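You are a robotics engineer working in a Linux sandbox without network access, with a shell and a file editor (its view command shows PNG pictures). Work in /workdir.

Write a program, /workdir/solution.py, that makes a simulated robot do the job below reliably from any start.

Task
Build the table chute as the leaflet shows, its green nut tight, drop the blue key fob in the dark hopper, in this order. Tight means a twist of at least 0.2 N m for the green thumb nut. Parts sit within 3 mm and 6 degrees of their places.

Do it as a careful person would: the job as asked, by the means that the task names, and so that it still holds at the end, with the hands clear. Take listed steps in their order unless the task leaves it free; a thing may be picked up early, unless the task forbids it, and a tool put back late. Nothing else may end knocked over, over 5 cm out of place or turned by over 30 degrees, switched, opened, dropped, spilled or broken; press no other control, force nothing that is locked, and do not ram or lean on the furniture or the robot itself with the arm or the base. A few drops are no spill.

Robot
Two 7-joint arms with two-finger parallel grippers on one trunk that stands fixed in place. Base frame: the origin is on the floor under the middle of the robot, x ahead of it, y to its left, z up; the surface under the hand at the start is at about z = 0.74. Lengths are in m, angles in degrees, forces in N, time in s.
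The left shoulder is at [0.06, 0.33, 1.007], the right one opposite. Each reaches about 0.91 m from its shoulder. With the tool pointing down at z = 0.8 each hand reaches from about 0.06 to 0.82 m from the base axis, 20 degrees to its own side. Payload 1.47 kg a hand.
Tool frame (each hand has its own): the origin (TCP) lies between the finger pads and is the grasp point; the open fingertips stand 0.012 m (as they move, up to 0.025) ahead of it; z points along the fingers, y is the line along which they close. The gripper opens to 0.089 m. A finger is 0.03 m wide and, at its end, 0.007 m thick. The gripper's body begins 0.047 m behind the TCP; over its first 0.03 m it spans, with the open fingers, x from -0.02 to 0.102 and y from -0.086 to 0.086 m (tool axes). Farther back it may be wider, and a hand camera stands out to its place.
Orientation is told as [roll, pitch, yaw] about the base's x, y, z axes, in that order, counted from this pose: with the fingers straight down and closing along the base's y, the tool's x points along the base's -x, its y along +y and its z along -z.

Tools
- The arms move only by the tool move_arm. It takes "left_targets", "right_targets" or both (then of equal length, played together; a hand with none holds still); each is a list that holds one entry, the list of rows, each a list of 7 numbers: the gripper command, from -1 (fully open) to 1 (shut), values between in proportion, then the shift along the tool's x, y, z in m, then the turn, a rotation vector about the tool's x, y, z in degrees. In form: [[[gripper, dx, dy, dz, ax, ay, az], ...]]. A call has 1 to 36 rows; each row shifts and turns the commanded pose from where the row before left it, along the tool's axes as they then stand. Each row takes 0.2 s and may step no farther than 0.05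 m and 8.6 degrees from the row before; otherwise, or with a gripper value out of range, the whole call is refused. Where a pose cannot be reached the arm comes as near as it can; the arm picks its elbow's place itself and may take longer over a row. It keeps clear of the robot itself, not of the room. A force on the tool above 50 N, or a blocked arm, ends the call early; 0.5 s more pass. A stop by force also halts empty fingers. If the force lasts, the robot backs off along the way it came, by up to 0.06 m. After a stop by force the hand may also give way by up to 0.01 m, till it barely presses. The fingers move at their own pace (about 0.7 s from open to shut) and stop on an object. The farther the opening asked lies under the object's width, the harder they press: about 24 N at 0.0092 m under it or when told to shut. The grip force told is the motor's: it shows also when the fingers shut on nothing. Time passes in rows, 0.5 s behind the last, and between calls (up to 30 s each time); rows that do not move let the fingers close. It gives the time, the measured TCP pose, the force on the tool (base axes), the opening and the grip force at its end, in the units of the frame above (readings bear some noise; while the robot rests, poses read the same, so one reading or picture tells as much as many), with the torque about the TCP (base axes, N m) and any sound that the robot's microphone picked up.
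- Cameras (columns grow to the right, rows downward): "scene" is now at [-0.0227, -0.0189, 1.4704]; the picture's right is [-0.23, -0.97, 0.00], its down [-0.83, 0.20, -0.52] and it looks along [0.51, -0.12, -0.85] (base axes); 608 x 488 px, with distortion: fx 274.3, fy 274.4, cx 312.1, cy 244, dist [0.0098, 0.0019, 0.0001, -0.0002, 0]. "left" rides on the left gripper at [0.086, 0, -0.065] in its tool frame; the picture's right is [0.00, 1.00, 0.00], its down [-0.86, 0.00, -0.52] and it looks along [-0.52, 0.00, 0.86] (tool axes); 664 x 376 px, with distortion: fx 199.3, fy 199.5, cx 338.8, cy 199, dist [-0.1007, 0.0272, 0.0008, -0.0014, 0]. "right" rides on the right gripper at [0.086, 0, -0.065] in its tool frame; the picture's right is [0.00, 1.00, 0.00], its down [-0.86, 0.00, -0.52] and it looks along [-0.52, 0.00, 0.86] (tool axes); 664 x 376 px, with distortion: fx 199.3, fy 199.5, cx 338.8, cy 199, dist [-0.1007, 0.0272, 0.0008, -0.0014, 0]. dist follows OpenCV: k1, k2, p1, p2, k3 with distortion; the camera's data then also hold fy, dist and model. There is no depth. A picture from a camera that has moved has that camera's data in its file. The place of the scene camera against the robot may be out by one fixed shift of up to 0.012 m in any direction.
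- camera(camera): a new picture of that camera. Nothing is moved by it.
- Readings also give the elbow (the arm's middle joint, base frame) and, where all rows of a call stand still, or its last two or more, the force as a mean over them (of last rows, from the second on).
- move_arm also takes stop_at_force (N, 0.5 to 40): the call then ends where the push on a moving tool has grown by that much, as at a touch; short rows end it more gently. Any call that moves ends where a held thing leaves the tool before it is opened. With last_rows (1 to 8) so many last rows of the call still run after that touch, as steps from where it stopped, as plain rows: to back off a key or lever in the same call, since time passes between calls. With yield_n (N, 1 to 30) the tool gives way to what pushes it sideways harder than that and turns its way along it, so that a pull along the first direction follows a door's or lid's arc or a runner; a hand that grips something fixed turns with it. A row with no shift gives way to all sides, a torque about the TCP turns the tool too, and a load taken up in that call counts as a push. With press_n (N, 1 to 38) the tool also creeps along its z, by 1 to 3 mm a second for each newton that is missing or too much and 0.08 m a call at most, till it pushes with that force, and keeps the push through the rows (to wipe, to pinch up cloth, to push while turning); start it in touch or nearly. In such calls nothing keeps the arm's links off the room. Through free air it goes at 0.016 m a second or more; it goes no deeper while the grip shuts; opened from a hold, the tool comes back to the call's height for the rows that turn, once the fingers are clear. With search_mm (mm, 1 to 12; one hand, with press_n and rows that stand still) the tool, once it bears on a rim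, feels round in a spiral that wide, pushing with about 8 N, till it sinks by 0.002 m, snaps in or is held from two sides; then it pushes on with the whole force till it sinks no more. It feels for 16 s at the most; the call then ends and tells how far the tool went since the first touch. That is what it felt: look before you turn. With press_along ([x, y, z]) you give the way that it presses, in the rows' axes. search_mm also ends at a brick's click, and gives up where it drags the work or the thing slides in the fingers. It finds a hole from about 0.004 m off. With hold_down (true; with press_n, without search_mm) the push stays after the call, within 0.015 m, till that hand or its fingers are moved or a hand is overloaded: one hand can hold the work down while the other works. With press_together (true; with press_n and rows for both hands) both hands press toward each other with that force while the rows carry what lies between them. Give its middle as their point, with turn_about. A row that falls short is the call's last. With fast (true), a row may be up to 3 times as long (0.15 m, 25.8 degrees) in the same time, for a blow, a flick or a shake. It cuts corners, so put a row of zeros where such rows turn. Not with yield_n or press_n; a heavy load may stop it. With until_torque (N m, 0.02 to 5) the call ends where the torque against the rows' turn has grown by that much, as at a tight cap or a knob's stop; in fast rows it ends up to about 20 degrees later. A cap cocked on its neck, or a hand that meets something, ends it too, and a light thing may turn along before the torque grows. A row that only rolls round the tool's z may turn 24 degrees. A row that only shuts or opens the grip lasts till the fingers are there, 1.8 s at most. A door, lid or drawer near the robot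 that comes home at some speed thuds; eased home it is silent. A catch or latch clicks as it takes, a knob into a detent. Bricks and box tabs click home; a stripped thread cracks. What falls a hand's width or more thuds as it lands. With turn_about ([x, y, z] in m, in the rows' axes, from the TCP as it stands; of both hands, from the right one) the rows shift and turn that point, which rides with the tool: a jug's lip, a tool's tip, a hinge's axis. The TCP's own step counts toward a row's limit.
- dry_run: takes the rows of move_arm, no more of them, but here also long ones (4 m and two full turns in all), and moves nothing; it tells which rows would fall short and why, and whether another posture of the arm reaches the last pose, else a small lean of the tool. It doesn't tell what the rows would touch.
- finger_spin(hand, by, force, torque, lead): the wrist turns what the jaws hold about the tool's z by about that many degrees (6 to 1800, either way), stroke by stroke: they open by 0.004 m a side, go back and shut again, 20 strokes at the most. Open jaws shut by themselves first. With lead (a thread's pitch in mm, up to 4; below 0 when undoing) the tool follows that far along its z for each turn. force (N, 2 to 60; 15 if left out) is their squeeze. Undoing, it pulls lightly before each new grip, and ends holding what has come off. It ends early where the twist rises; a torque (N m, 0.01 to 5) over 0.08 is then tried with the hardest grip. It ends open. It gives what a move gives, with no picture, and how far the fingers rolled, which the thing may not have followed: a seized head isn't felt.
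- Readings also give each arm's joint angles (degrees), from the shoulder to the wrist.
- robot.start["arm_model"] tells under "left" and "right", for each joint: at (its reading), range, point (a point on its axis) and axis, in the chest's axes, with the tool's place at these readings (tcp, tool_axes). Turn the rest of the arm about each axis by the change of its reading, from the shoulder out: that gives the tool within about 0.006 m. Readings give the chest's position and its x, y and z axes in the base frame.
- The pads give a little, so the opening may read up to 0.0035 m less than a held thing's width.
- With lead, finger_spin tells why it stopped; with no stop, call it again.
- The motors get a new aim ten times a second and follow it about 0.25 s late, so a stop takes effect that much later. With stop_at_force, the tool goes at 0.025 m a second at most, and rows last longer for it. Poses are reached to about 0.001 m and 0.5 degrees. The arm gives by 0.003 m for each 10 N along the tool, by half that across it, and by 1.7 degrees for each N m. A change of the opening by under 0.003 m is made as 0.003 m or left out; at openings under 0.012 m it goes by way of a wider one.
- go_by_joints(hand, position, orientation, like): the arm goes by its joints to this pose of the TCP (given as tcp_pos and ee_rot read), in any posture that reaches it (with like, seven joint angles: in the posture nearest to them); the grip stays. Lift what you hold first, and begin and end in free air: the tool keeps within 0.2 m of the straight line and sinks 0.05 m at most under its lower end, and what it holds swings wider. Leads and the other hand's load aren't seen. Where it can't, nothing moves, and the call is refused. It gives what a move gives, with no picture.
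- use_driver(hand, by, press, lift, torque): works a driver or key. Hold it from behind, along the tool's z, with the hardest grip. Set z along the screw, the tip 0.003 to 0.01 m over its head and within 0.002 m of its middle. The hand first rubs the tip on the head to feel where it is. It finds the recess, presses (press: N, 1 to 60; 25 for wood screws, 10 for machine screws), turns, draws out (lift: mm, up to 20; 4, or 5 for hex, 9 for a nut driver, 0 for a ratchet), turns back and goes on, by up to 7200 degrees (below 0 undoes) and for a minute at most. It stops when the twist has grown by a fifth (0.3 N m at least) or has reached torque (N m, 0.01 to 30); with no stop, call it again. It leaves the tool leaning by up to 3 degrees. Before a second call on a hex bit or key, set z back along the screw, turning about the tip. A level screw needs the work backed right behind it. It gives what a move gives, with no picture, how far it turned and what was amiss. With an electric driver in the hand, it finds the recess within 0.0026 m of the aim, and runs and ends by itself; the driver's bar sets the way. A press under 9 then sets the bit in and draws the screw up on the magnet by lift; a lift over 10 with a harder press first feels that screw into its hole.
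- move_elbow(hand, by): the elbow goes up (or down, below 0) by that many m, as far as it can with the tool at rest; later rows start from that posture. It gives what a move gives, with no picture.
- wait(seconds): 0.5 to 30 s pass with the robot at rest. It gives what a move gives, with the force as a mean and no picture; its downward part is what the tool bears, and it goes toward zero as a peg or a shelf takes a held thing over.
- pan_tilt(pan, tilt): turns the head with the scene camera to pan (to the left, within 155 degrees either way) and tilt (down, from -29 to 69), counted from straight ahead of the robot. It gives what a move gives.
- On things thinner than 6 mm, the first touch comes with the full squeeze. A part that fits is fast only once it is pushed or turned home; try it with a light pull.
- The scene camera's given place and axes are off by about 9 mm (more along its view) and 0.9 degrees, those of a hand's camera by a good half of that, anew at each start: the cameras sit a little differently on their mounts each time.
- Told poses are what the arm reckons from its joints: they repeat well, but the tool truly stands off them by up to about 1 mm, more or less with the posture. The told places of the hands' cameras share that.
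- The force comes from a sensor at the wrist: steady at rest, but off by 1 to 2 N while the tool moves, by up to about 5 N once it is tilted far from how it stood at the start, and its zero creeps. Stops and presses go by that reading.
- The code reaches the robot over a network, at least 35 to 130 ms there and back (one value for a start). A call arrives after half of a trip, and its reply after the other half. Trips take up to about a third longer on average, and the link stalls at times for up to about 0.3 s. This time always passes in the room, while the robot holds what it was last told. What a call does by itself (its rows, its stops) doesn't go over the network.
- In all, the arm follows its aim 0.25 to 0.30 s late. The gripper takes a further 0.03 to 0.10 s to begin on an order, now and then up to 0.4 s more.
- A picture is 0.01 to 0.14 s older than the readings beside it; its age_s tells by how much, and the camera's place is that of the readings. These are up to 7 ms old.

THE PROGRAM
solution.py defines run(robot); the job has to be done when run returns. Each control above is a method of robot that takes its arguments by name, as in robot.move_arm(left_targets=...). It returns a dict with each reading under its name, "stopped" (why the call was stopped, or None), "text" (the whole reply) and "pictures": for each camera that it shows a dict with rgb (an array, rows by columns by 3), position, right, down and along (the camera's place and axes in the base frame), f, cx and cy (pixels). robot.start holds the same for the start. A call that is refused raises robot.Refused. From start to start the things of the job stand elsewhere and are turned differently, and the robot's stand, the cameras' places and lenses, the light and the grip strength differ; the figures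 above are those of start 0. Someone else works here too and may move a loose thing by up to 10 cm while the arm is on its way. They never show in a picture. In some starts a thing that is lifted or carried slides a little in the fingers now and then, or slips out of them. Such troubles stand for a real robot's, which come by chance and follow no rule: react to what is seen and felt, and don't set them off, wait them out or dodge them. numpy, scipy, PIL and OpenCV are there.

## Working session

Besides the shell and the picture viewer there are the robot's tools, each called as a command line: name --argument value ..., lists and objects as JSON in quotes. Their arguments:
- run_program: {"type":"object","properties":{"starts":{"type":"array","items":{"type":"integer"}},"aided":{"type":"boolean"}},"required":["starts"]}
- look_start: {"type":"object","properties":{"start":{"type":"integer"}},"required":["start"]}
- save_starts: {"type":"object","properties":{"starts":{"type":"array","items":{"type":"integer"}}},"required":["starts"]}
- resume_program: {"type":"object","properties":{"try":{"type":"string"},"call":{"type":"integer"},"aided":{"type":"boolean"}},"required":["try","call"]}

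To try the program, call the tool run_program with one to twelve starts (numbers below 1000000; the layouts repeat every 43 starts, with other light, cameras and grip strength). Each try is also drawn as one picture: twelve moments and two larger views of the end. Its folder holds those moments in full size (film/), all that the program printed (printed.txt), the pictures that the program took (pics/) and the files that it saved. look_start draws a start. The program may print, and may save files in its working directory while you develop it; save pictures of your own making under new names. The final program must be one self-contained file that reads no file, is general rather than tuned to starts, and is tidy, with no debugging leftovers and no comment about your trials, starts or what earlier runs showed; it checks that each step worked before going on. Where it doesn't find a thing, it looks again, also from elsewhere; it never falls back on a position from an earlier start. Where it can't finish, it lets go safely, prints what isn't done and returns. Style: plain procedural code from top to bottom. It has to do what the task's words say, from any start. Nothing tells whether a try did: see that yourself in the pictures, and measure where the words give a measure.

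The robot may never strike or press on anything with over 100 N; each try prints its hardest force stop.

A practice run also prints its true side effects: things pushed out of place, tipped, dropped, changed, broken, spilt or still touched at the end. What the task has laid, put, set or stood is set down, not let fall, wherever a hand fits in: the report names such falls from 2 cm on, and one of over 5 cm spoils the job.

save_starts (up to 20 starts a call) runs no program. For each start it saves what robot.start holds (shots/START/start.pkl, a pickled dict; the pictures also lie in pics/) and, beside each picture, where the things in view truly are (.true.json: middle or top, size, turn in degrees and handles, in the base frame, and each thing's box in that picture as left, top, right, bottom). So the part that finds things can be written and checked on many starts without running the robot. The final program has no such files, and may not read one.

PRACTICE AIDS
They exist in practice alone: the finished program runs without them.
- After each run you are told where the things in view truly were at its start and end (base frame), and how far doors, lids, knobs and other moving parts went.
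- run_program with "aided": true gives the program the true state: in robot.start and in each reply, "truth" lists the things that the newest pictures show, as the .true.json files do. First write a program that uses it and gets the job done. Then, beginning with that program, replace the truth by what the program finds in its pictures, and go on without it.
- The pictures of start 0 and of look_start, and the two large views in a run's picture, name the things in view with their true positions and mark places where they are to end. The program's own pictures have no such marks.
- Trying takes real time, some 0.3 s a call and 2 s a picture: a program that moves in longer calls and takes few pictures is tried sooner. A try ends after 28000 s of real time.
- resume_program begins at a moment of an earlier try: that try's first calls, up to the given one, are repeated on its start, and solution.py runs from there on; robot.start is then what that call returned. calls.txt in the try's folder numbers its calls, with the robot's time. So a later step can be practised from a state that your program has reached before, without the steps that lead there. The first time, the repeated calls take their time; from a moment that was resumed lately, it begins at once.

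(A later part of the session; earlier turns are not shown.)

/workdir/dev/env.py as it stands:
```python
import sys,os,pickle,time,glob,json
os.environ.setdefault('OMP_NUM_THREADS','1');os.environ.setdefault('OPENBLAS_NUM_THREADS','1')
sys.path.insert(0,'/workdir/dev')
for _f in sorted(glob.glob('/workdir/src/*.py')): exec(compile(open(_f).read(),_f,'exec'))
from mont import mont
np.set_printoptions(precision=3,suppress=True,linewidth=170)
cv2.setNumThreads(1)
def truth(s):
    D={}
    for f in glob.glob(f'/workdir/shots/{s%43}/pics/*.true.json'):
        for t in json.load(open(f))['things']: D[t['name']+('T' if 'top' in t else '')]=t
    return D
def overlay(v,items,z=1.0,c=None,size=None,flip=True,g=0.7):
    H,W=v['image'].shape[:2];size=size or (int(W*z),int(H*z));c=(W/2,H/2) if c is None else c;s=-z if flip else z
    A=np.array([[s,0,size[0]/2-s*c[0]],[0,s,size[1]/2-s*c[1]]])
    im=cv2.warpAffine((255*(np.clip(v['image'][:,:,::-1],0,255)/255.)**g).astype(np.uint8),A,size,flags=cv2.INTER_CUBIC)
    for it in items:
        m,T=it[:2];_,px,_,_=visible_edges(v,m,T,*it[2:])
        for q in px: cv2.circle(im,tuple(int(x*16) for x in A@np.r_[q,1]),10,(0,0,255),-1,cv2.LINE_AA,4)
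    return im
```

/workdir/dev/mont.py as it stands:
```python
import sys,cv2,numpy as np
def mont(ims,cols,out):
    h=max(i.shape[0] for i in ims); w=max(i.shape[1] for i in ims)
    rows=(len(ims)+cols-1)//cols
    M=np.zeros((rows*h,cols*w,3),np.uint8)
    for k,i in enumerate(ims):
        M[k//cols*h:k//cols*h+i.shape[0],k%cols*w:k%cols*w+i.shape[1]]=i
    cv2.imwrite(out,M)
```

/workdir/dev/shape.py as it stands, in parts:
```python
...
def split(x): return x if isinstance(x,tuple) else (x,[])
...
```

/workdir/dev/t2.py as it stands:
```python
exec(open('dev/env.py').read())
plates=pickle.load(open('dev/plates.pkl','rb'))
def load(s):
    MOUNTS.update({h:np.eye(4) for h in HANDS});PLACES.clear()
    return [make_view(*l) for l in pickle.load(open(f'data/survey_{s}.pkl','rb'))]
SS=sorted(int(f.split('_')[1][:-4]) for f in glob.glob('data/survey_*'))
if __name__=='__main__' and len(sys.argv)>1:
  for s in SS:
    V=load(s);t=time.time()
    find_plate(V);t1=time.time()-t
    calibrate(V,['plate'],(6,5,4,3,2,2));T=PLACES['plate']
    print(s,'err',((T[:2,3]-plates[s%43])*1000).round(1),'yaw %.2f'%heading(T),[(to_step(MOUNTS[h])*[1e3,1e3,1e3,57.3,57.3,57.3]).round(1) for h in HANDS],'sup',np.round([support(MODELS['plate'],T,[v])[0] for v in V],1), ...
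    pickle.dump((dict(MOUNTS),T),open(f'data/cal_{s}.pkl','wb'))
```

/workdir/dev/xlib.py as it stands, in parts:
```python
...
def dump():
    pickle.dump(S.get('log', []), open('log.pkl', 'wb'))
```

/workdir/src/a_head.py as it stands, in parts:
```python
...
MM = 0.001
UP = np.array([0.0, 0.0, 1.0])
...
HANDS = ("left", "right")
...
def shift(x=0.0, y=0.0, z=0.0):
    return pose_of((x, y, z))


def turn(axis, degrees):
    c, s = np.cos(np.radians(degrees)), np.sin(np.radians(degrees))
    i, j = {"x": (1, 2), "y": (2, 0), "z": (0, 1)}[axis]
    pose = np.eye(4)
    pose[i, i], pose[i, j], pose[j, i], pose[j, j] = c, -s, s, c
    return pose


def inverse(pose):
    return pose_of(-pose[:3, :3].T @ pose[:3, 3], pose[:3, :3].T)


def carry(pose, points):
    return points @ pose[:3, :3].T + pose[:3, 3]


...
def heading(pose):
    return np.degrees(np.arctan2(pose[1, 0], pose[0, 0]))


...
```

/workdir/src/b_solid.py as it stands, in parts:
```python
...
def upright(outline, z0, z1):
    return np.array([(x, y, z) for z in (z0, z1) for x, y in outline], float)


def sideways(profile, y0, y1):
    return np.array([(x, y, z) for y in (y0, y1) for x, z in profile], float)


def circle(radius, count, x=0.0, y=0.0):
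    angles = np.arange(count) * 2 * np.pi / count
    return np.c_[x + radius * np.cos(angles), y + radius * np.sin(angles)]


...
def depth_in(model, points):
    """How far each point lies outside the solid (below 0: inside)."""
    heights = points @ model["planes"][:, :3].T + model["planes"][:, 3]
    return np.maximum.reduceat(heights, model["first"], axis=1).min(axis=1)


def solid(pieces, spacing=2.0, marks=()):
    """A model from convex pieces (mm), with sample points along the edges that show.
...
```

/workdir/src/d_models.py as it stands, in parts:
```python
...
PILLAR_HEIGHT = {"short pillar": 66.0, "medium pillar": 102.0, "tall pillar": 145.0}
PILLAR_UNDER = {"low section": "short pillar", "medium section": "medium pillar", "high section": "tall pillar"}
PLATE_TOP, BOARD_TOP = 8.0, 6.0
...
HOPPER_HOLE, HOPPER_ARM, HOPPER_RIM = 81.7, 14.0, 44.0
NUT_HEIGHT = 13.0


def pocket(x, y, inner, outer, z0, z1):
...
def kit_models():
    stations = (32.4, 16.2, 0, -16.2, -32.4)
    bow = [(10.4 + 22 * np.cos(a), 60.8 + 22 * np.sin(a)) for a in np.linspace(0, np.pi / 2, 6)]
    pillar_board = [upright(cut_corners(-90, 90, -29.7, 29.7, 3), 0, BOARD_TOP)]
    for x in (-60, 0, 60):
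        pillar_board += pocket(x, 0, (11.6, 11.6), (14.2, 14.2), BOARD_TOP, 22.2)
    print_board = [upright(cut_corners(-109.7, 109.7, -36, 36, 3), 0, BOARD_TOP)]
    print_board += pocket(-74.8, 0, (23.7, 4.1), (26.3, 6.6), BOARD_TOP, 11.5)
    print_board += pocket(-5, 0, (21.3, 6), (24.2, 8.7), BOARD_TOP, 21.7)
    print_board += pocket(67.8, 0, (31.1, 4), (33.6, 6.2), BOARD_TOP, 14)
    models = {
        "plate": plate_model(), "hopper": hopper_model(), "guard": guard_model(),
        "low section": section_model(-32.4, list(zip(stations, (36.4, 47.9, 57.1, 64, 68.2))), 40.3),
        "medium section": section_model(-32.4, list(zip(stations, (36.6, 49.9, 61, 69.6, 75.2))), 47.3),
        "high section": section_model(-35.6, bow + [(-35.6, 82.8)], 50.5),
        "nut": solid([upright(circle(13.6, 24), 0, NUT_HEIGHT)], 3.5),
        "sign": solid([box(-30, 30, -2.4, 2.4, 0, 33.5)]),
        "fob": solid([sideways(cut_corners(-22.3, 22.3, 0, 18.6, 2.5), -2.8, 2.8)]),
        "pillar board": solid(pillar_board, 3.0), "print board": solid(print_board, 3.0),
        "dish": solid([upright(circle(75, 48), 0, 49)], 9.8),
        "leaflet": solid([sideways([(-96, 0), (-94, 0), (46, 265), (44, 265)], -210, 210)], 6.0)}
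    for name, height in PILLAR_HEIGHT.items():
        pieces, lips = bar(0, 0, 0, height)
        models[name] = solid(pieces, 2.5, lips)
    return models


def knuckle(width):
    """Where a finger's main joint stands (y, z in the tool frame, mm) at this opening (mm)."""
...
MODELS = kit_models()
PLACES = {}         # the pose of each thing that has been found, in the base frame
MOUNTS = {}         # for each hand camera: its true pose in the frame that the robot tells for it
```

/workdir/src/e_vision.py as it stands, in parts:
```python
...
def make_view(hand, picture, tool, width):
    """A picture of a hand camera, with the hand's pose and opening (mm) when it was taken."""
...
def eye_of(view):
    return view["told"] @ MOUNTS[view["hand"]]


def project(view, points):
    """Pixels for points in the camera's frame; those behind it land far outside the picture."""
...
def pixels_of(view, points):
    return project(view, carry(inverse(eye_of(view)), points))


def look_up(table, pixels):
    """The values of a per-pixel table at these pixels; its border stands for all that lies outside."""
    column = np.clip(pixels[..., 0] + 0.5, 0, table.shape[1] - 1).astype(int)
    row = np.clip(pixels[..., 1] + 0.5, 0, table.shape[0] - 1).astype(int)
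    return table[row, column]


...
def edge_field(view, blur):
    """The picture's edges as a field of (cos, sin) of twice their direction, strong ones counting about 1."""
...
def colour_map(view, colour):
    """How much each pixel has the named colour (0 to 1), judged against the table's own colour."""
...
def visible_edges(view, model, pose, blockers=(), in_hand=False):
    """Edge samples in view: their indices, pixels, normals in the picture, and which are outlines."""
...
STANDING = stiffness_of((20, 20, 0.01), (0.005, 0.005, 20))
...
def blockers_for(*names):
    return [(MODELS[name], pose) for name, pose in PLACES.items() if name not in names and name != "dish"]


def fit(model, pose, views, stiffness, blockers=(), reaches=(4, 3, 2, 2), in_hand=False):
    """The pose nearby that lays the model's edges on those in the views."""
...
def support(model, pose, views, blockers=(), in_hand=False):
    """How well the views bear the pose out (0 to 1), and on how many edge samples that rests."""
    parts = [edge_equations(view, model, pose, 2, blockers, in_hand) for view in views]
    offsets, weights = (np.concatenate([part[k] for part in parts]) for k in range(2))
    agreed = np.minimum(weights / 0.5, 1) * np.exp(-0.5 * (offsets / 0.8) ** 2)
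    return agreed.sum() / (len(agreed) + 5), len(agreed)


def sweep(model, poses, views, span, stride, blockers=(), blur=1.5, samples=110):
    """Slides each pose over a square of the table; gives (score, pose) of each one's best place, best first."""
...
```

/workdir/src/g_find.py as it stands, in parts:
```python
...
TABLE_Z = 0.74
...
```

View /workdir/view/a.png

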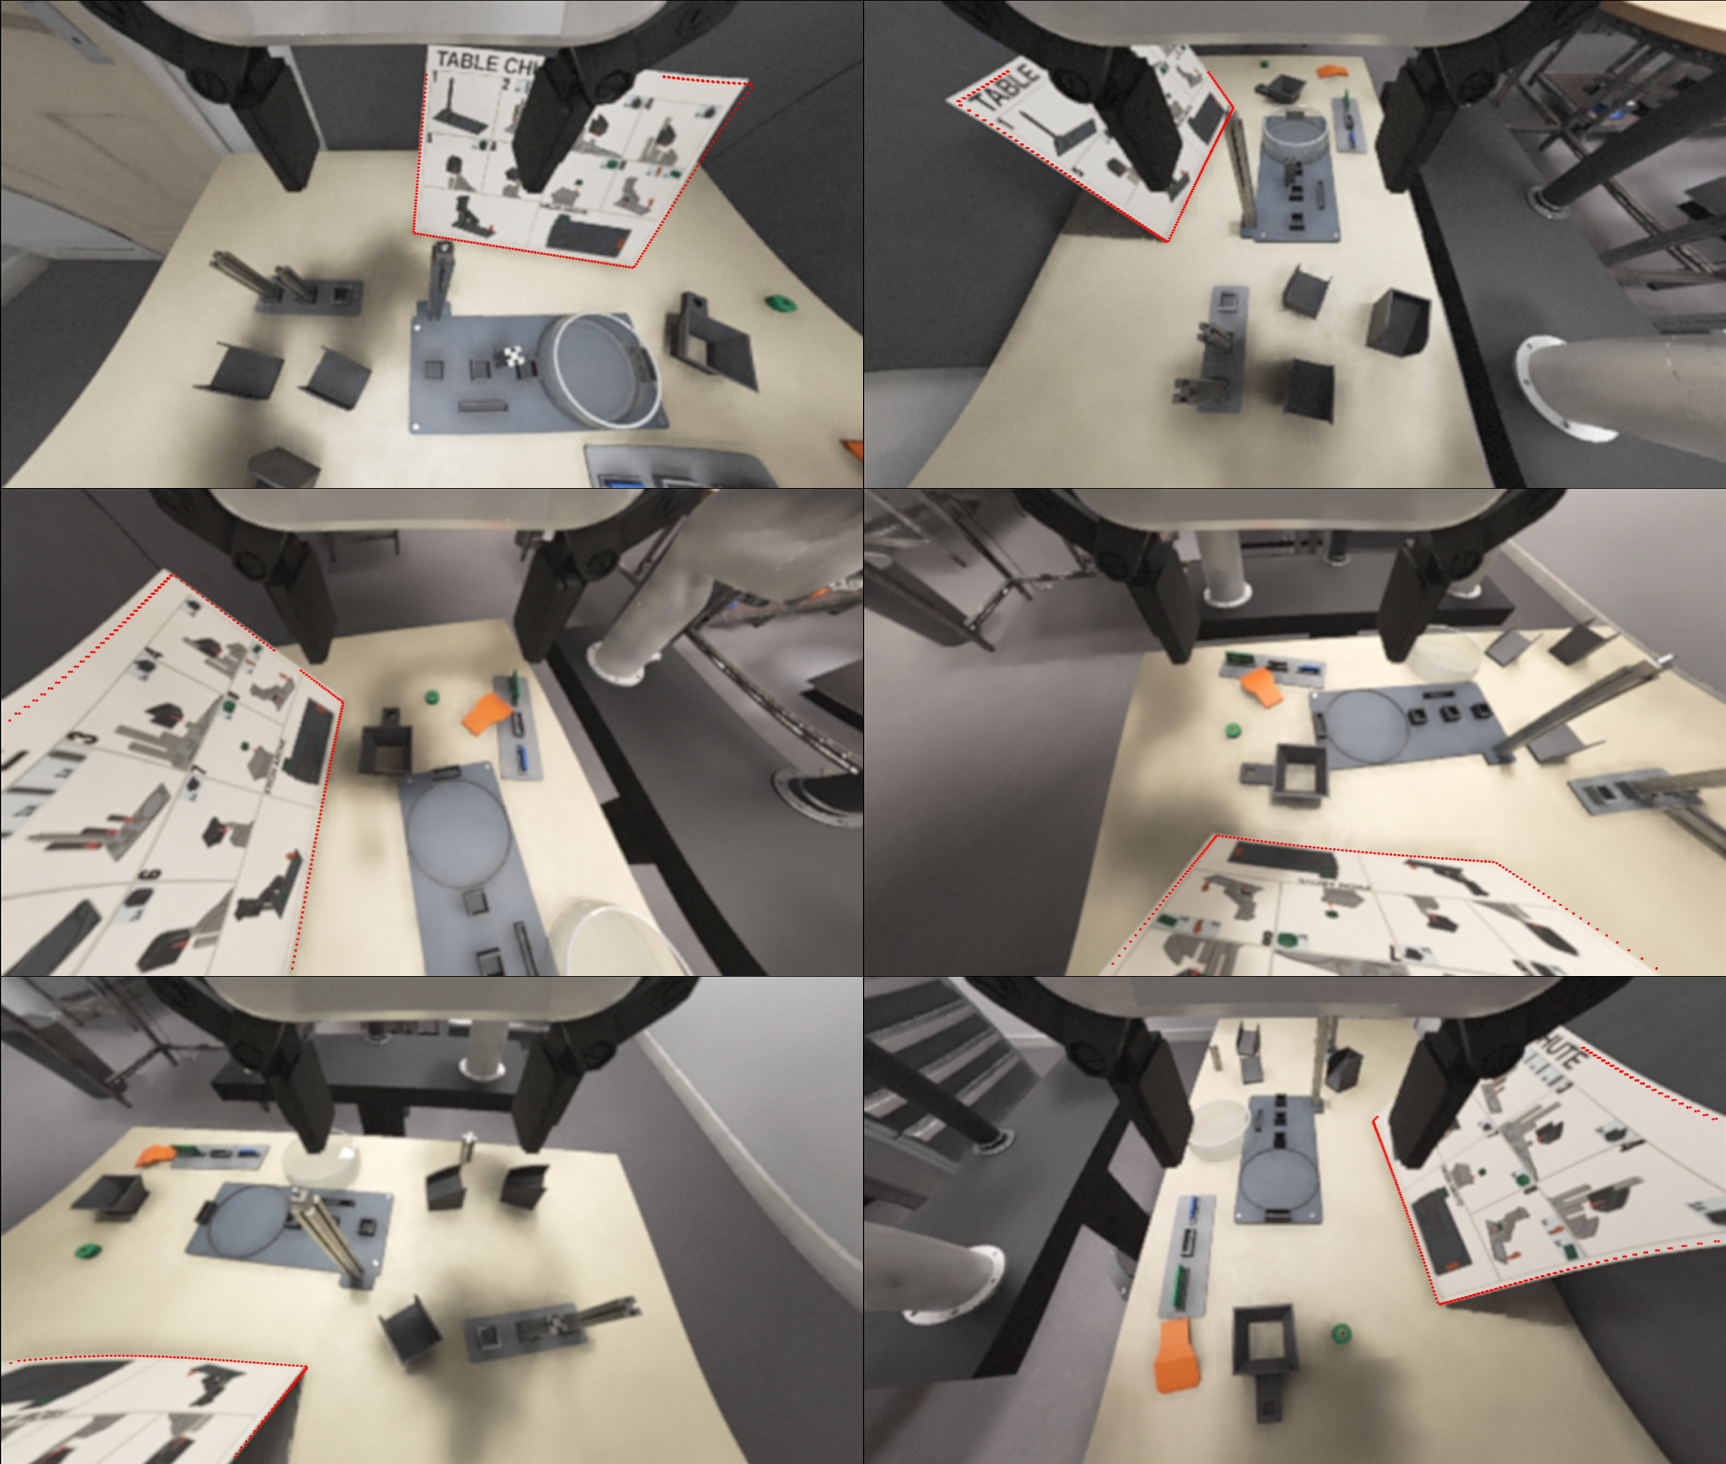

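```bash
cd /workdir; cat > dev/t6.py <<'E'
exec(open('dev/t2.py').read().split('if __name__')[0])
for s in range(43):
    t=truth(s).get('clear dish')
    if t is None: print(s,'-',end='; ');continue
    c=(np.array(t['centre'])[:2]-plates[s])*1000
    if np.linalg.norm(c)>15: print(s,c.round(),t['centre'][2],t['tilt'],'gap %.0f'%(np.hypot(c[0]+53.4,c[1]-np.clip(c[1],131,191))-75))
print()
L={0:(.744,-.348,-88),4:(.735,-.124,-100),7:(.728,-.554,-93),9:(.935,-.357,-84),11:(.79,-.152,-102),14:(.953,-.133,-87),22:(.869,-.262,-92),30:(.92,-.139,-86),32:(.896,-.228,-84)}
for s in L:
    V=load(s);M,T=pickle.load(open(f'data/cal_{s}.pkl','rb'));MOUNTS.update(M)
    x,y,a=L[s];P=shift(x,y,0.74)@turn('z',a+90);o=[]
    for tx,tz in ((45,265),(35,265),(30,265),(25,265),(28,269),(20,269)):
        m=solid([sideways([(-96,0),(-95,0),(tx+.5,tz),(tx-.5,tz)],-210,210)],6.0)
        Q=fit(m,P,V,STANDING,reaches=(6,4,3,2));o.append(round(float(support(m,Q,V)[0]),2))
    print(s,(np.array([x,y])-plates[s]).round(3),o)
E
python dev/t6.py
```

```text
2 -; 5 [-134.  171.] 0.769 4 gap 6
7 [-158.   83.] 0.764 0 gap 40
9 -; 11 [-135.  199.] 0.769 4 gap 7
12 -; 13 [-128.  145.] 0.769 4 gap -0
14 -; 15 [-145.  140.] 0.769 4 gap 17
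16 [-143.  137.] 0.769 4 gap 15
17 [-148.  142.] 0.768 3 gap 20
18 [-163.  212.] 0.764 0 gap 37
21 -; 23 -; 25 [-129.  136.] 0.769 4 gap 1
28 [-127.  216.] 0.769 4 gap 3
29 -; 30 -; 31 -; 32 -; 34 [-129.  192.] 0.769 4 gap 1
38 -; 42 -; 
0 [ 0.304 -0.082] [0.6, 0.57, 0.55, 0.53, 0.54, 0.52]
4 [0.295 0.042] [0.59, 0.54, 0.54, 0.54, 0.54, 0.52]
7 [ 0.288 -0.088] [0.56, 0.54, 0.51, 0.5, 0.52, 0.49]
9 [ 0.295 -0.141] [0.62, 0.59, 0.57, 0.56, 0.57, 0.56]
11 [ 0.3   -0.086] [0.57, 0.54, 0.49, 0.51, 0.51, 0.51]
14 [ 0.313 -0.067] [0.62, 0.61, 0.6, 0.59, 0.59, 0.58]
22 [ 0.329 -0.046] [0.63, 0.58, 0.57, 0.54, 0.55, 0.51]
30 [ 0.33  -0.023] [0.55, 0.51, 0.51, 0.5, 0.51, 0.48]
32 [ 0.256 -0.062] [0.63, 0.56, 0.55, 0.53, 0.54, 0.51]
```

```bash
cd /workdir; python - <<'E'
import re
p='src/d_models.py';s=open(p).read()
s=s.replace('''        "dish": solid([upright(circle(75, 48), 0, 49)], 9.8),
        "leaflet": solid([sideways([(-96, 0), (-94, 0), (46, 265), (44, 265)], -210, 210)], 6.0)}''','''        "dish": solid([upright(circle(74, 48), 0, 48.5)], 9.7),
        "leaflet": solid([sideways([(-96, 0), (-95, 0), (49, 276), (48, 276)], -210, 210)], 6.0)}''')
open(p,'w').write(s)
E
cat >> src/g_find.py <<'E'
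TABLE = (-0.22, 0.34, -0.47, 0.70)      # the table's extent round the plate
COLOURS = {"pillar board": "grey", "print board": "grey", "guard": "orange", "nut": "green", "sign": "green",
           "fob": "blue", "hopper": "dark", "low section": "dark", "medium section": "dark", "high section": "dark"}


def strange_map(view, colour):
    """Where the picture has that colour, or else edges that no known thing explains; and where it can tell."""
    clear = view["clear"].copy()
    if colour:
        values = colour_map(view, colour)
    else:
        values = np.minimum(np.linalg.norm(edge_field(view, 0.5), axis=2) / 0.35, 1)
    for name, pose in PLACES.items():
        model = MODELS[name]
        if name != "leaflet" and not colour:
            for x, y in visible_edges(view, model, pose)[1]:
                cv2.circle(clear, (int(x + 0.5), int(y + 0.5)), 3, 0, -1)
        if name == "leaflet" or not colour and name not in ("plate", "dish"):
            for piece in np.split(carry(inverse(eye_of(view)) @ pose, model["corners"]), model["cuts"]):
                rim = (piece + np.linspace(0, 1, 9)[:, None, None, None] * (piece[:, None] - piece)).reshape(-1, 3)
                if np.sum(rim[:, 2] > 0.03) > 2:
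                    cv2.fillConvexPoly(clear, cv2.convexHull(project(view, rim[rim[:, 2] > 0.03]).astype(np.int32)), 0)
    return values, clear


def spots(views, colour, heights, size, count, near=None):
    """The likeliest places on the table for a thing of this colour and size, as (x, y) in the base frame."""
    grid = np.mgrid[TABLE[0]:TABLE[1]:0.004, TABLE[2]:TABLE[3]:0.004, 0:1]
    floor = carry(PLACES["plate"], grid.reshape(3, -1).T).astype(np.float32)
    total, weight = 0, 0.3
    for view in views:
        values, clear = strange_map(view, colour)
        nearness = np.minimum(1, (0.5 / np.linalg.norm(floor - eye_of(view)[:3, 3], axis=1)) ** 3) / len(heights)
        for height in heights:
            pixels = pixels_of(view, floor + height * UP)
            counts = nearness * look_up(clear, pixels)
            total, weight = total + counts * look_up(values, pixels), weight + counts
    votes = cv2.GaussianBlur((total / weight).reshape(grid.shape[1:3]), (0, 0), size / 3 / 0.004)
    peaks = np.flatnonzero((votes >= cv2.dilate(votes, np.ones((5, 5)))) & (votes > 0.08))
    peaks = peaks[np.argsort(-votes.ravel()[peaks])]
    for name, pose in PLACES.items():
        if name != "dish":
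            peaks = peaks[depth_in(MODELS[name], carry(inverse(pose), floor[peaks] + max(heights) * UP)) > 0.004]
    if near is not None:
        peaks = peaks[np.linalg.norm(floor[peaks, :2] - near[:2], axis=1) < 0.13]
    return floor[peaks[:count], :2]


def nearest_views(views, point, count=5):
    """The views that show a point from closest."""
    showing = [view for view in views if look_up(view["clear"], pixels_of(view, point))]
    return sorted(showing, key=lambda view: np.linalg.norm(eye_of(view)[:3, 3] - point))[:count]


def floor_under(x, y):
    """The height of the table, or of the plate where it lies under this point."""
    over_plate = depth_in(MODELS["plate"], carry(inverse(PLACES["plate"]), np.array([[x, y, TABLE_Z + 0.004]])))[0] < 0
    return TABLE_Z + over_plate * PLATE_TOP * MM


def try_at(name, spot, views, stances, yaws, span=0.012):
    """Fits a thing near a spot, in any of its stances and headings; gives (support, pose)."""
    model, blockers = MODELS[name], blockers_for(name)
    views = nearest_views(views, np.r_[spot, TABLE_Z + 0.02])
    poses = [turn("z", yaw) @ stance for stance in stances for yaw in yaws]
    poses = [shift(*(spot - carry(pose, model["middle"])[:2]), floor_under(*spot)) @ pose for pose in poses]
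    results = [(0.0, poses[0])]
    for _, pose in sweep(model, poses, views, span, 0.003, blockers)[:3] if views else []:
        pose = fit(model, pose, views, STANDING, blockers)
        results.append((support(model, pose, views, blockers)[0], pose))
    return max(results, key=lambda entry: entry[0])


E
cat > dev/t7.py <<'E'
exec(open('dev/t2.py').read().split('if __name__')[0])
TN={"short pillar":"short pillar","medium pillar":"medium pillar","tall pillar":"tall pillar","low section":"low slide section","medium section":"medium slide section","high section":"high-walled slide section","hopper":"dark hopper","nut":"green thumb nut","guard":"orange dish guard","sign":"green sign","fob":"blue key fob","dish":"clear dish","print board":"print board","pillar board":"pillar board","leaflet":"chute leaflet"}
def err(s,n,T):
    t=truth(s).get(TN[n])
    if t is None: return '?'
    return '%s %d'%(((carry(T,MODELS[n]['middle'])-t['centre'])*1000).round().astype(int),(heading(T)-t['yaw']+180)%360-180)
if __name__=='__main__':
  for s in SS[:6]:
    V=load(s);M,T=pickle.load(open(f'data/cal_{s}.pkl','rb'));MOUNTS.update(M);PLACES['plate']=T;t=time.time()
    m=MODELS['leaflet']
    f=sweep(m,[T@shift(0.3,y)@turn('z',a) for y in (-.16,0,.16) for a in range(-21,22,3)],V,0.08,0.008,blur=2)
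    P=fit(m,f[0][1],V,STANDING,reaches=(6,4,3,2));PLACES['leaflet']=P
    print(s,'leaflet',P[:2,3],round(heading(P)-90),'%.2f'%support(m,P,V)[0],'t %.1f'%(time.time()-t))
    I=[np.eye(4)]
    for n,h,sz,cnt,yaws,span in (('print board',[.006],.07,3,range(0,360,6),.024),('pillar board',[.006],.06,3,range(0,180,6),.024),('hopper',[.02,.035],.08,4,range(0,360,10),.03),('nut',[.012],.02,3,[0],.006)):
        t=time.time();R=[try_at(n,p,V,I,yaws,span) for p in spots(V,COLOURS[n],h,sz,cnt)]
        b=max(R,key=lambda e:e[0]);PLACES[n]=b[1];print('  ',n,np.round([r[0] for r in R],2),err(s,n,b[1]),'t %.1f'%(time.time()-t))
    sp=spots(V,'dark',[.015,.03],.05,5)
    for p in sp:
        t=time.time();R={n:try_at(n,p,V,I,range(0,360,10)) for n in PILLAR_UNDER};n=max(R,key=lambda n:R[n][0])
        print('  ',p,np.round([r[0] for r in R.values()],2),n,err(s,n,R[n][1]),'t %.1f'%(time.time()-t))
E
python dev/t7.py
```

```text
0 leaflet [ 0.748 -0.346] -88 0.61 t 0.9
   print board [0.58 0.71 0.21] [2 0 0] 0 t 3.7
   pillar board [0.61 0.16 0.21] ? t 1.7
   hopper [0.15 0.25 0.24 0.23] [ 404 -190    0] -134 t 2.5
   nut [0.84] [2 0 0] 69 t 0.0
   [0.422 0.232] [0.64 0.72 0.45] medium section [-1 -1  1] 0 t 0.9
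   [ 0.513 -0.736] [0.18 0.19 0.18] medium section [  83 -979    1] -123 t 0.8
   [ 0.689 -0.736] [0.17 0.16 0.16] low section [ 286 -813    0] -75 t 0.6
   [ 0.777 -0.172] [0.21 0.22 0.26] high section [ 489 -184    0] 140 t 0.8
   [0.286 0.005] [0.5  0.51 0.55] high section [1 0 0] -1 t 1.0
4 leaflet [ 0.739 -0.124] -99 0.57 t 0.9
   print board [0.71 0.27 0.2 ] [0 0 0] 0 t 3.4
   pillar board [0.43 0.24 0.46] [0 8 0] -179 t 1.8
   hopper [0.13 0.27 0.71 0.25] [0 0 0] 0 t 3.0
   nut [0.82] [ 0 -1  0] 125 t 0.0
   [0.426 0.33 ] [0.71 0.8  0.54] medium section [0 1 1] 0 t 0.9
   [ 0.546 -0.635] [0.13 0.13 0.13] medium section [ 110 -976    1] -78 t 0.8
   [ 0.466 -0.635] [0.16 0.15 0.15] low section [  38 -842    0] -67 t 0.9
   [ 0.69  -0.636] [0.11 0.11 0.12] high section [ 384 -898    0] -70 t 0.6
   [ 0.495 -0.375] [0.31 0.28 0.28] low section [  79 -558    0] 82 t 1.1
7 leaflet [ 0.731 -0.553] -92 0.60 t 0.9
   print board [0.55 0.21 0.2 ] [-6 30  0] 179 t 3.1
   pillar board [0.42 0.67 0.21] [-2  0  0] 179 t 1.6
   hopper [0.1  0.11 0.26 0.74] [ 1 -1  0] 0 t 2.8
   nut [0.85 0.34] [2 0 0] -120 t 0.1
   [ 0.536 -0.936] [0.18 0.17 0.17] low section [ 132 -832    0] -114 t 0.9
   [ 0.448 -0.936] [0.14 0.13 0.13] low section [  29 -832    0] -114 t 0.7
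   [ 0.264 -0.016] [0.72 0.76 0.51] medium section [-2  0  1] 0 t 0.9
   [ 0.7   -0.936] [0.16 0.14 0.15] low section [ 316 -831    0] -114 t 0.6
   [ 0.4   -0.116] [0.74 0.65 0.43] low section [-1  0  0] 0 t 1.0
9 leaflet [ 0.937 -0.356] -84 0.63 t 0.8
   print board [0.4  0.28 0.4 ] ? t 3.4
   pillar board [0.34 0.42 0.23] ? t 1.9
   hopper [0.13 0.63 0.25 0.24] [0 1 0] 0 t 3.1
   nut [0.86 0.47] [0 0 0] -171 t 0.1
   [ 0.647 -0.685] [0.16 0.15 0.15] low section [  -2 -830    0] -102 t 0.7
   [ 0.719 -0.685] [0.15 0.15 0.15] low section [  55 -830    0] -102 t 0.7
   [ 0.583 -0.685] [0.17 0.17 0.16] medium section [ -33 -956    1] -92 t 0.7
   [0.619 0.259] [0.65 0.72 0.46] medium section [1 0 1] 0 t 0.9
   [0.662 0.135] [0.75 0.65 0.44] low section [1 0 0] 0 t 1.0
11 leaflet [ 0.795 -0.155] -102 0.56 t 0.8
   print board [0.37 0.31] [17 67  0] -1 t 2.3
   pillar board [0.46 0.16] ? t 1.3
   hopper [0.12 0.11 0.27 0.65] [-1 -2  0] 0 t 2.8
   nut [0.79 0.34] [-1 -1  0] 6 t 0.1
   [0.337 0.311] [0.67 0.76 0.51] medium section [0 2 1] 0 t 0.9
   [ 0.559 -0.535] [0.12 0.12 0.12] low section [ -20 -816    0] -97 t 0.8
   [0.568 0.265] [0.78 0.71 0.48] low section [0 1 0] 0 t 1.1
   [ 0.569 -0.243] [0.3  0.32 0.26] medium section [ 237 -541    1] 2 t 1.1
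   [ 0.759 -0.536] [0.08 0.11 0.11] medium section [ 412 -863    1] -116 t 0.5
14 leaflet [ 0.955 -0.133] -87 0.62 t 0.9
   print board [0.64 0.25 0.15] [-1  4  0] 0 t 3.6
   pillar board [0.42 0.15 0.15] ? t 1.8
   hopper [0.1  0.11 0.23 0.21] [-147  548    0] 140 t 2.9
   nut [0.83] [-1 -1  0] 28 t 0.1
   [ 0.625 -0.535] [0.12 0.12 0.12] low section [ -66 -788    0] -88 t 1.0
   [ 0.693 -0.535] [0.13 0.12 0.12] low section [  11 -788    0] -88 t 0.9
   [0.494 0.414] [0.61 0.68 0.45] medium section [0 2 1] 0 t 1.0
   [0.685 0.241] [0.72 0.63 0.43] low section [0 1 0] 0 t 1.2
   [0.513 0.27 ] [0.42 0.43 0.57] high section [0 1 0] 0 t 1.1
```

```bash
cd /workdir; python - <<'E'
p='src/g_find.py';s=open(p).read()
a=s.index('def strange_map');b=s.index('def nearest_views')
s=s[:a]+'''def strange_map(view, colour):
    """Where the picture has that colour (None: any edge), and where no known thing would explain it."""
    clear = view["clear"].copy()
    for name, pose in PLACES.items():
        model = MODELS[name]
        if not colour:
            for x, y in visible_edges(view, model, pose)[1]:
                cv2.circle(clear, (int(x + 0.5), int(y + 0.5)), 3, 0, -1)
        for piece in np.split(model["corners"], model["cuts"]):
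            if name != "dish" and (name != "plate" or colour == "grey" or piece[:, 2].min() > 0):
                piece = carry(inverse(eye_of(view)) @ pose, piece)
                rim = (piece + np.linspace(0, 1, 7)[:, None, None, None] * (piece[:, None] - piece)).reshape(-1, 3)
                if np.sum(rim[:, 2] > 0.03) > 2:
                    cv2.fillConvexPoly(clear, cv2.convexHull(project(view, rim[rim[:, 2] > 0.03]).astype(np.int32)), 0)
    if colour:
        return colour_map(view, colour), clear
    return np.minimum(np.linalg.norm(edge_field(view, 0.5), axis=2) / 0.35, 1), clear


def spots(views, colour, heights, size, count, near=None):
    """The likeliest places on the table for a thing of this colour and size, as (x, y) in the base frame."""
    grid = np.mgrid[TABLE[0]:TABLE[1]:0.004, TABLE[2]:TABLE[3]:0.004, 0:1]
    floor = carry(PLACES["plate"], grid.reshape(3, -1).T).astype(np.float32)
    total, weight = 0, 0.3
    for view in views:
        values, clear = strange_map(view, colour)
        nearness = np.minimum(1, (0.5 / np.linalg.norm(floor - eye_of(view)[:3, 3], axis=1)) ** 3) / len(heights)
        for height in heights:
            pixels = pixels_of(view, floor + height * UP)
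            counts = nearness * look_up(clear, pixels)
            total, weight = total + counts * look_up(values, pixels), weight + counts
    votes = (total / weight).reshape(grid.shape[1:3])
    votes = np.subtract(*(cv2.GaussianBlur(votes, (0, 0), share * size / 0.004, borderType=cv2.BORDER_REPLICATE)
                          for share in (0.33, 0.7)))
    peaks = np.flatnonzero((votes >= cv2.dilate(votes, np.ones((7, 7)))) & (votes > 0.02))
    peaks = peaks[np.argsort(-votes.ravel()[peaks])]
    if near is not None:
        peaks = peaks[np.linalg.norm(floor[peaks, :2] - near[:2], axis=1) < 0.13]
    return floor[peaks[:count], :2]


'''+s[b:]
a=s.index('def try_at')
s=s[:a]+'''def try_at(name, spot, views, stances, yaws, span):
    """Fits a thing near a spot, in any of its stances and headings; gives (support, pose)."""
    model, blockers = MODELS[name], blockers_for(name)
    views = nearest_views(views, np.r_[spot, TABLE_Z + 0.02])
    poses = [turn("z", yaw) @ stance for stance in stances for yaw in yaws]
    poses = [shift(*(spot - carry(pose, model["middle"])[:2]), floor_under(*spot)) @ pose for pose in poses]
    results = [(0.0, poses[0])]
    for _, pose in sweep(model, poses, views, span, max(span / 8, 0.003), blockers)[:3] if views else []:
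        pose = fit(model, pose, views, STANDING, blockers, (5, 3, 2, 2))
        results.append((support(model, pose, views, blockers)[0], pose))
    return max(results, key=lambda entry: entry[0])


'''
s=s.replace('TABLE = (-0.22, 0.34, -0.47, 0.70)','TABLE = (-0.25, 0.36, -0.50, 0.72)')
open(p,'w').write(s)
p='src/d_models.py';s=open(p).read()
s=s.replace('''NUT_HEIGHT = 13.0
''','''NUT_HEIGHT = 13.0
RACKED = {"pillar board": {"tall pillar": -60.0, "medium pillar": 0.0}, "print board": {"fob": -74.8, "sign": 67.8}}
''')
s=s.replace('''        models[name] = solid(pieces, 2.5, lips)
''','''        models[name] = solid(pieces, 2.5, lips)
    for board, pieces in (("pillar board", pillar_board), ("print board", print_board)):
        models["full " + board] = solid(pieces + [models[name]["corners"] / MM + (x, 0, BOARD_TOP)
                                                  for name, x in RACKED[board].items()], 3.0)
''')
open(p,'w').write(s)
E
cat > dev/t8.py <<'E'
exec(open('dev/t7.py').read().split("if __name__")[0])
import multiprocessing as mp
def one(s):
    out=[]
    V=load(s);M,T=pickle.load(open(f'data/cal_{s}.pkl','rb'));MOUNTS.update(M);PLACES['plate']=T;t=time.time()
    m=MODELS['leaflet']
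    f=sweep(m,[T@shift(0.3,y)@turn('z',a) for y in (-.16,0,.16) for a in range(-21,22,3)],V,0.08,0.008,blur=2)
    P=fit(m,f[0][1],V,STANDING,reaches=(6,4,3,2));PLACES['leaflet']=P
    I=[np.eye(4)]
    def best(n,col,h,sz,cnt,yaws,span,st=I):
        R=[try_at(n,p,V,st,yaws,span) for p in spots(V,col,h,sz,cnt)]
        b=max(R,key=lambda e:e[0]);out.append('%s %s'%(n,np.round([r[0] for r in R],2)));return b[1]
    for b in RACKED:
        P=best('full '+b,'grey',[.006],.12,3,range(0,360,6),.05);PLACES[b]=P
        for n,x in RACKED[b].items():
            PLACES[n]=Q=fit(MODELS[n],P@shift(x*MM,0,.006),nearest_views(V,P[:3,3]),STANDING,blockers_for(n),(2,2));out[-1]+=' | %.2f %s'%(support(MODELS[n],Q,nearest_views(V,P[:3,3]),blockers_for(n))[0],err(s,n,Q))
    for a in (('hopper','dark',[.02,.035],.08,6,range(0,360,10),.03),('nut','green',[.012],.02,3,[0],.006)):
        PLACES[a[0]]=best(*a);out[-1]+=err(s,a[0],PLACES[a[0]])
    sp=spots(V,'dark',[.015,.03],.05,5)
    for p in sp:
        R={n:try_at(n,p,V,I,range(0,360,10),0.015) for n in PILLAR_UNDER};n=max(R,key=lambda n:R[n][0])
        if R[n][0]>0.45: PLACES[n]=R[n][1];out.append('%s %s %s'%(np.round([r[0] for r in R.values()],2),n[:3],err(s,n,R[n][1])))
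        else: out.append('x%.2f'%R[n][0])
    pickle.dump(dict(PLACES),open(f'data/pl_{s}.pkl','wb'))
    return '%d t%.0f '%(s,time.time()-t)+'; '.join(out)
with mp.Pool(2) as P:
    for o in P.imap(one,SS): print(o)
E
python dev/t8.py
```

```text
Traceback (most recent call last):
  File "/workdir/dev/t8.py", line 1, in <module>
    exec(open('dev/t7.py').read().split("if __name__")[0])
    ~~~~^^^^^^^^^^^^^^^^^^^^^^^^^^^^^^^^^^^^^^^^^^^^^^^^^^
  File "<string>", line 1
    exec(open('dev/t2.py').read().split('
                                        ^
SyntaxError: unterminated string literal (detected at line 1)
```

```bash
cd /workdir; cat >> dev/env.py <<'E'
import multiprocessing as mp
plates=pickle.load(open('dev/plates.pkl','rb'))
def load(s,cal=False):
    MOUNTS.update({h:np.eye(4) for h in HANDS});PLACES.clear()
    V=[make_view(*l) for l in pickle.load(open(f'data/survey_{s}.pkl','rb'))]
    if cal:
        M,T=pickle.load(open(f'data/cal_{s}.pkl','rb'));MOUNTS.update(M);PLACES['plate']=T
    return V
SS=sorted(int(f.split('_')[1][:-4]) for f in glob.glob('data/survey_*'))
TN={"short pillar":"short pillar","medium pillar":"medium pillar","tall pillar":"tall pillar","low section":"low slide section","medium section":"medium slide section","high section":"high-walled slide section","hopper":"dark hopper","nut":"green thumb nut","guard":"orange dish guard","sign":"green sign","fob":"blue key fob","dish":"clear dish","print board":"print board","pillar board":"pillar board","leaflet":"chute leaflet"}
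def err(s,n,T):
    t=truth(s).get(TN.get(n))
    if t is None: return '?'
    return '%s %d'%(','.join(map(str,((carry(T,MODELS[n]['middle'])-t['centre'])*1000).round().astype(int))),(heading(T)-t['yaw']+180)%360-180)
def pmap(f,L):
    with mp.Pool(2) as P:
        for o in P.imap(f,L): print(o,flush=True)
E
sed -i '1s/.*/exec(open("dev\/env.py").read())/' dev/t8.py; python dev/t8.py
```

```text
0 t20 full pillar board [0.4  0.61 0.16] | 0.65 -1,-1,1 -3 | 0.46 0,0,0 -2; full print board [0.74 0.2  0.26] | 0.64 1,-1,0 1 | 0.71 2,0,0 0; hopper [0.23 0.28 0.25 0.59 0.22 0.72]2,0,0 0; nut [0.86]2,0,0 74; [0.64 0.72 0.45] med -1,-1,1 0; [0.76 0.66 0.42] low 1,-1,0 0; [0.5  0.51 0.55] hig 1,0,0 -1; x0.27; x0.28
4 t21 full pillar board [0.32 0.66 0.22] | 0.57 0,0,1 -2 | 0.64 0,0,0 4; full print board [0.73 0.23 0.18] | 0.67 0,0,0 0 | 0.67 0,-1,0 0; hopper [0.27 0.71 0.24 0.22 0.26 0.09]0,0,0 0; nut [0.83]0,-1,0 126; [0.71 0.8  0.54] med 0,1,1 0; [0.8  0.69 0.48] low 0,1,0 0; [0.47 0.48 0.76] hig 0,2,0 0; x0.33; x0.37
7 t20 full pillar board [0.36 0.68 0.13] | 0.69 -1,0,0 0 | 0.57 -1,0,0 0; full print board [0.73 0.16 0.13] | 0.66 0,0,0 1 | 0.70 1,-1,0 0; hopper [0.21 0.74 0.19 0.26 0.25 0.11]1,-1,0 0; nut [0.85]2,0,0 -120; [0.74 0.65 0.43] low -1,0,0 0; [0.72 0.76 0.51] med -2,0,1 0; [0.47 0.48 0.78] hig -1,1,0 0; x0.26; x0.28
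9 t21 full pillar board [0.23 0.63 0.15] | 0.69 0,-1,1 0 | 0.45 0,-1,0 -1; full print board [0.71 0.2  0.19] | 0.61 1,1,0 0 | 0.62 1,0,0 0; hopper [0.25 0.24 0.63 0.21 0.11 0.13]0,1,0 0; nut [0.86]0,0,0 -171; [0.65 0.72 0.46] med 1,0,1 0; [0.76 0.65 0.44] low 1,0,0 0; [0.45 0.47 0.71] hig 1,0,0 0; x0.27; x0.15
11 t20 full pillar board [0.31 0.71 0.09] | 0.76 -1,1,1 0 | 0.68 -2,1,0 0; full print board [0.64 0.13 0.3 ] | 0.63 1,0,0 0 | 0.75 -2,0,0 -1; hopper [0.32 0.29 0.65 0.28 0.19 0.12]-1,-2,0 0; nut [0.79]-1,-1,0 7; [0.78 0.71 0.48] low 0,1,0 0; [0.67 0.76 0.51] med 0,2,1 0; [0.54 0.54 0.82] hig 0,1,0 0; x0.33; x0.22
14 t19 full pillar board [0.33 0.61 0.11] | 0.57 0,0,1 1 | 0.46 1,3,0 -3; full print board [0.73 0.15 0.11] | 0.66 -1,1,0 0 | 0.67 -2,0,0 0; hopper [0.21 0.23 0.24 0.55 0.31 0.11]21,-33,0 -89; nut [0.84]-1,-1,0 24; [0.72 0.63 0.42] low 0,1,0 0; [0.61 0.68 0.45] med 0,2,1 0; [0.43 0.45 0.6 ] hig 0,1,0 0; x0.34; x0.34
17 t20 full pillar board [0.34 0.67 0.25] | 0.73 0,-1,1 1 | 0.56 0,0,0 0; full print board [0.68 0.26 0.23] | 0.60 1,4,0 0 | 0.66 0,4,0 0; hopper [0.33 0.28 0.22 0.7  0.17 0.11]-1,3,0 0; nut [0.85]0,4,-1 -62; [0.68 0.79 0.53] med 1,0,1 1; [0.81 0.69 0.44] low 1,0,0 0; [0.47 0.49 0.7 ] hig 0,0,0 0; x0.25; x0.29
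22 t20 full pillar board [0.36 0.74 0.12] | 0.76 0,-2,0 0 | 0.65 0,-1,0 0; full print board [0.73 0.19 0.26] | 0.69 1,0,0 -1 | 0.73 -1,1,0 0; hopper [0.28 0.22 0.28 0.73 0.1  0.11]0,0,0 0; nut [0.84]-1,1,0 -93; [0.82 0.7  0.47] low 1,-1,0 0; [0.71 0.77 0.5 ] med 1,0,1 0; [0.47 0.49 0.77] hig 2,-1,0 0; x0.33; x0.14
23 t20 full pillar board [0.3  0.66 0.12] | 0.71 -1,-1,1 3 | 0.59 -1,0,0 2; full print board [0.67 0.16 0.14] | 0.53 1,3,0 2 | 0.62 2,3,0 0; hopper [0.24 0.24 0.66 0.2  0.28 0.11]1,2,0 0; nut [0.81]1,3,0 145; [0.69 0.73 0.47] med 1,-1,1 0; [0.73 0.63 0.46] low 1,0,0 0; [0.46 0.49 0.61] hig 1,0,0 0; x0.40; x0.32
30 t18 full pillar board [0.33 0.68 0.17] | 0.63 2,-1,1 0 | 0.61 1,0,0 0; full print board [0.72 0.23 0.15] | 0.59 -2,1,0 -1 | 0.69 -3,0,0 0; hopper [0.23 0.22 0.25 0.67 0.27 0.13]-2,0,0 0; nut [0.84]-2,-1,0 93; [0.72 0.61 0.43] low 1,1,0 0; [0.69 0.73 0.46] med 2,1,1 0; [0.47 0.49 0.63] hig 1,0,0 0; x0.32; x0.19
32 t19 full pillar board [0.33 0.71 0.17] | 0.63 0,-1,1 0 | 0.72 1,-1,0 0; full print board [0.71 0.21 0.13] | 0.63 1,-1,0 -1 | 0.61 0,-1,0 -1; hopper [0.24 0.27 0.29 0.7  0.27 0.36]0,-1,0 0; nut [0.84]0,-2,0 -5; [0.79 0.68 0.44] low 1,0,0 0; [0.72 0.82 0.51] med 1,0,1 0; [0.52 0.53 0.71] hig 1,0,0 0; x0.36; x0.34
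38 t17 full pillar board [0.18 0.66 0.12] | 0.71 -3,1,0 2 | 0.55 -3,1,0 1; full print board [0.74 0.17 0.2 ] | 0.66 -1,0,0 1 | 0.66 -1,-1,0 0; hopper [0.25 0.24 0.72 0.12 0.17 0.1 ]0,0,0 0; nut [0.85]0,0,0 -64; [0.68 0.75 0.48] med -2,2,1 0; [0.78 0.68 0.4 ] low -2,1,0 0; x0.28; [0.52 0.51 0.74] hig -1,1,0 1; x0.15
```

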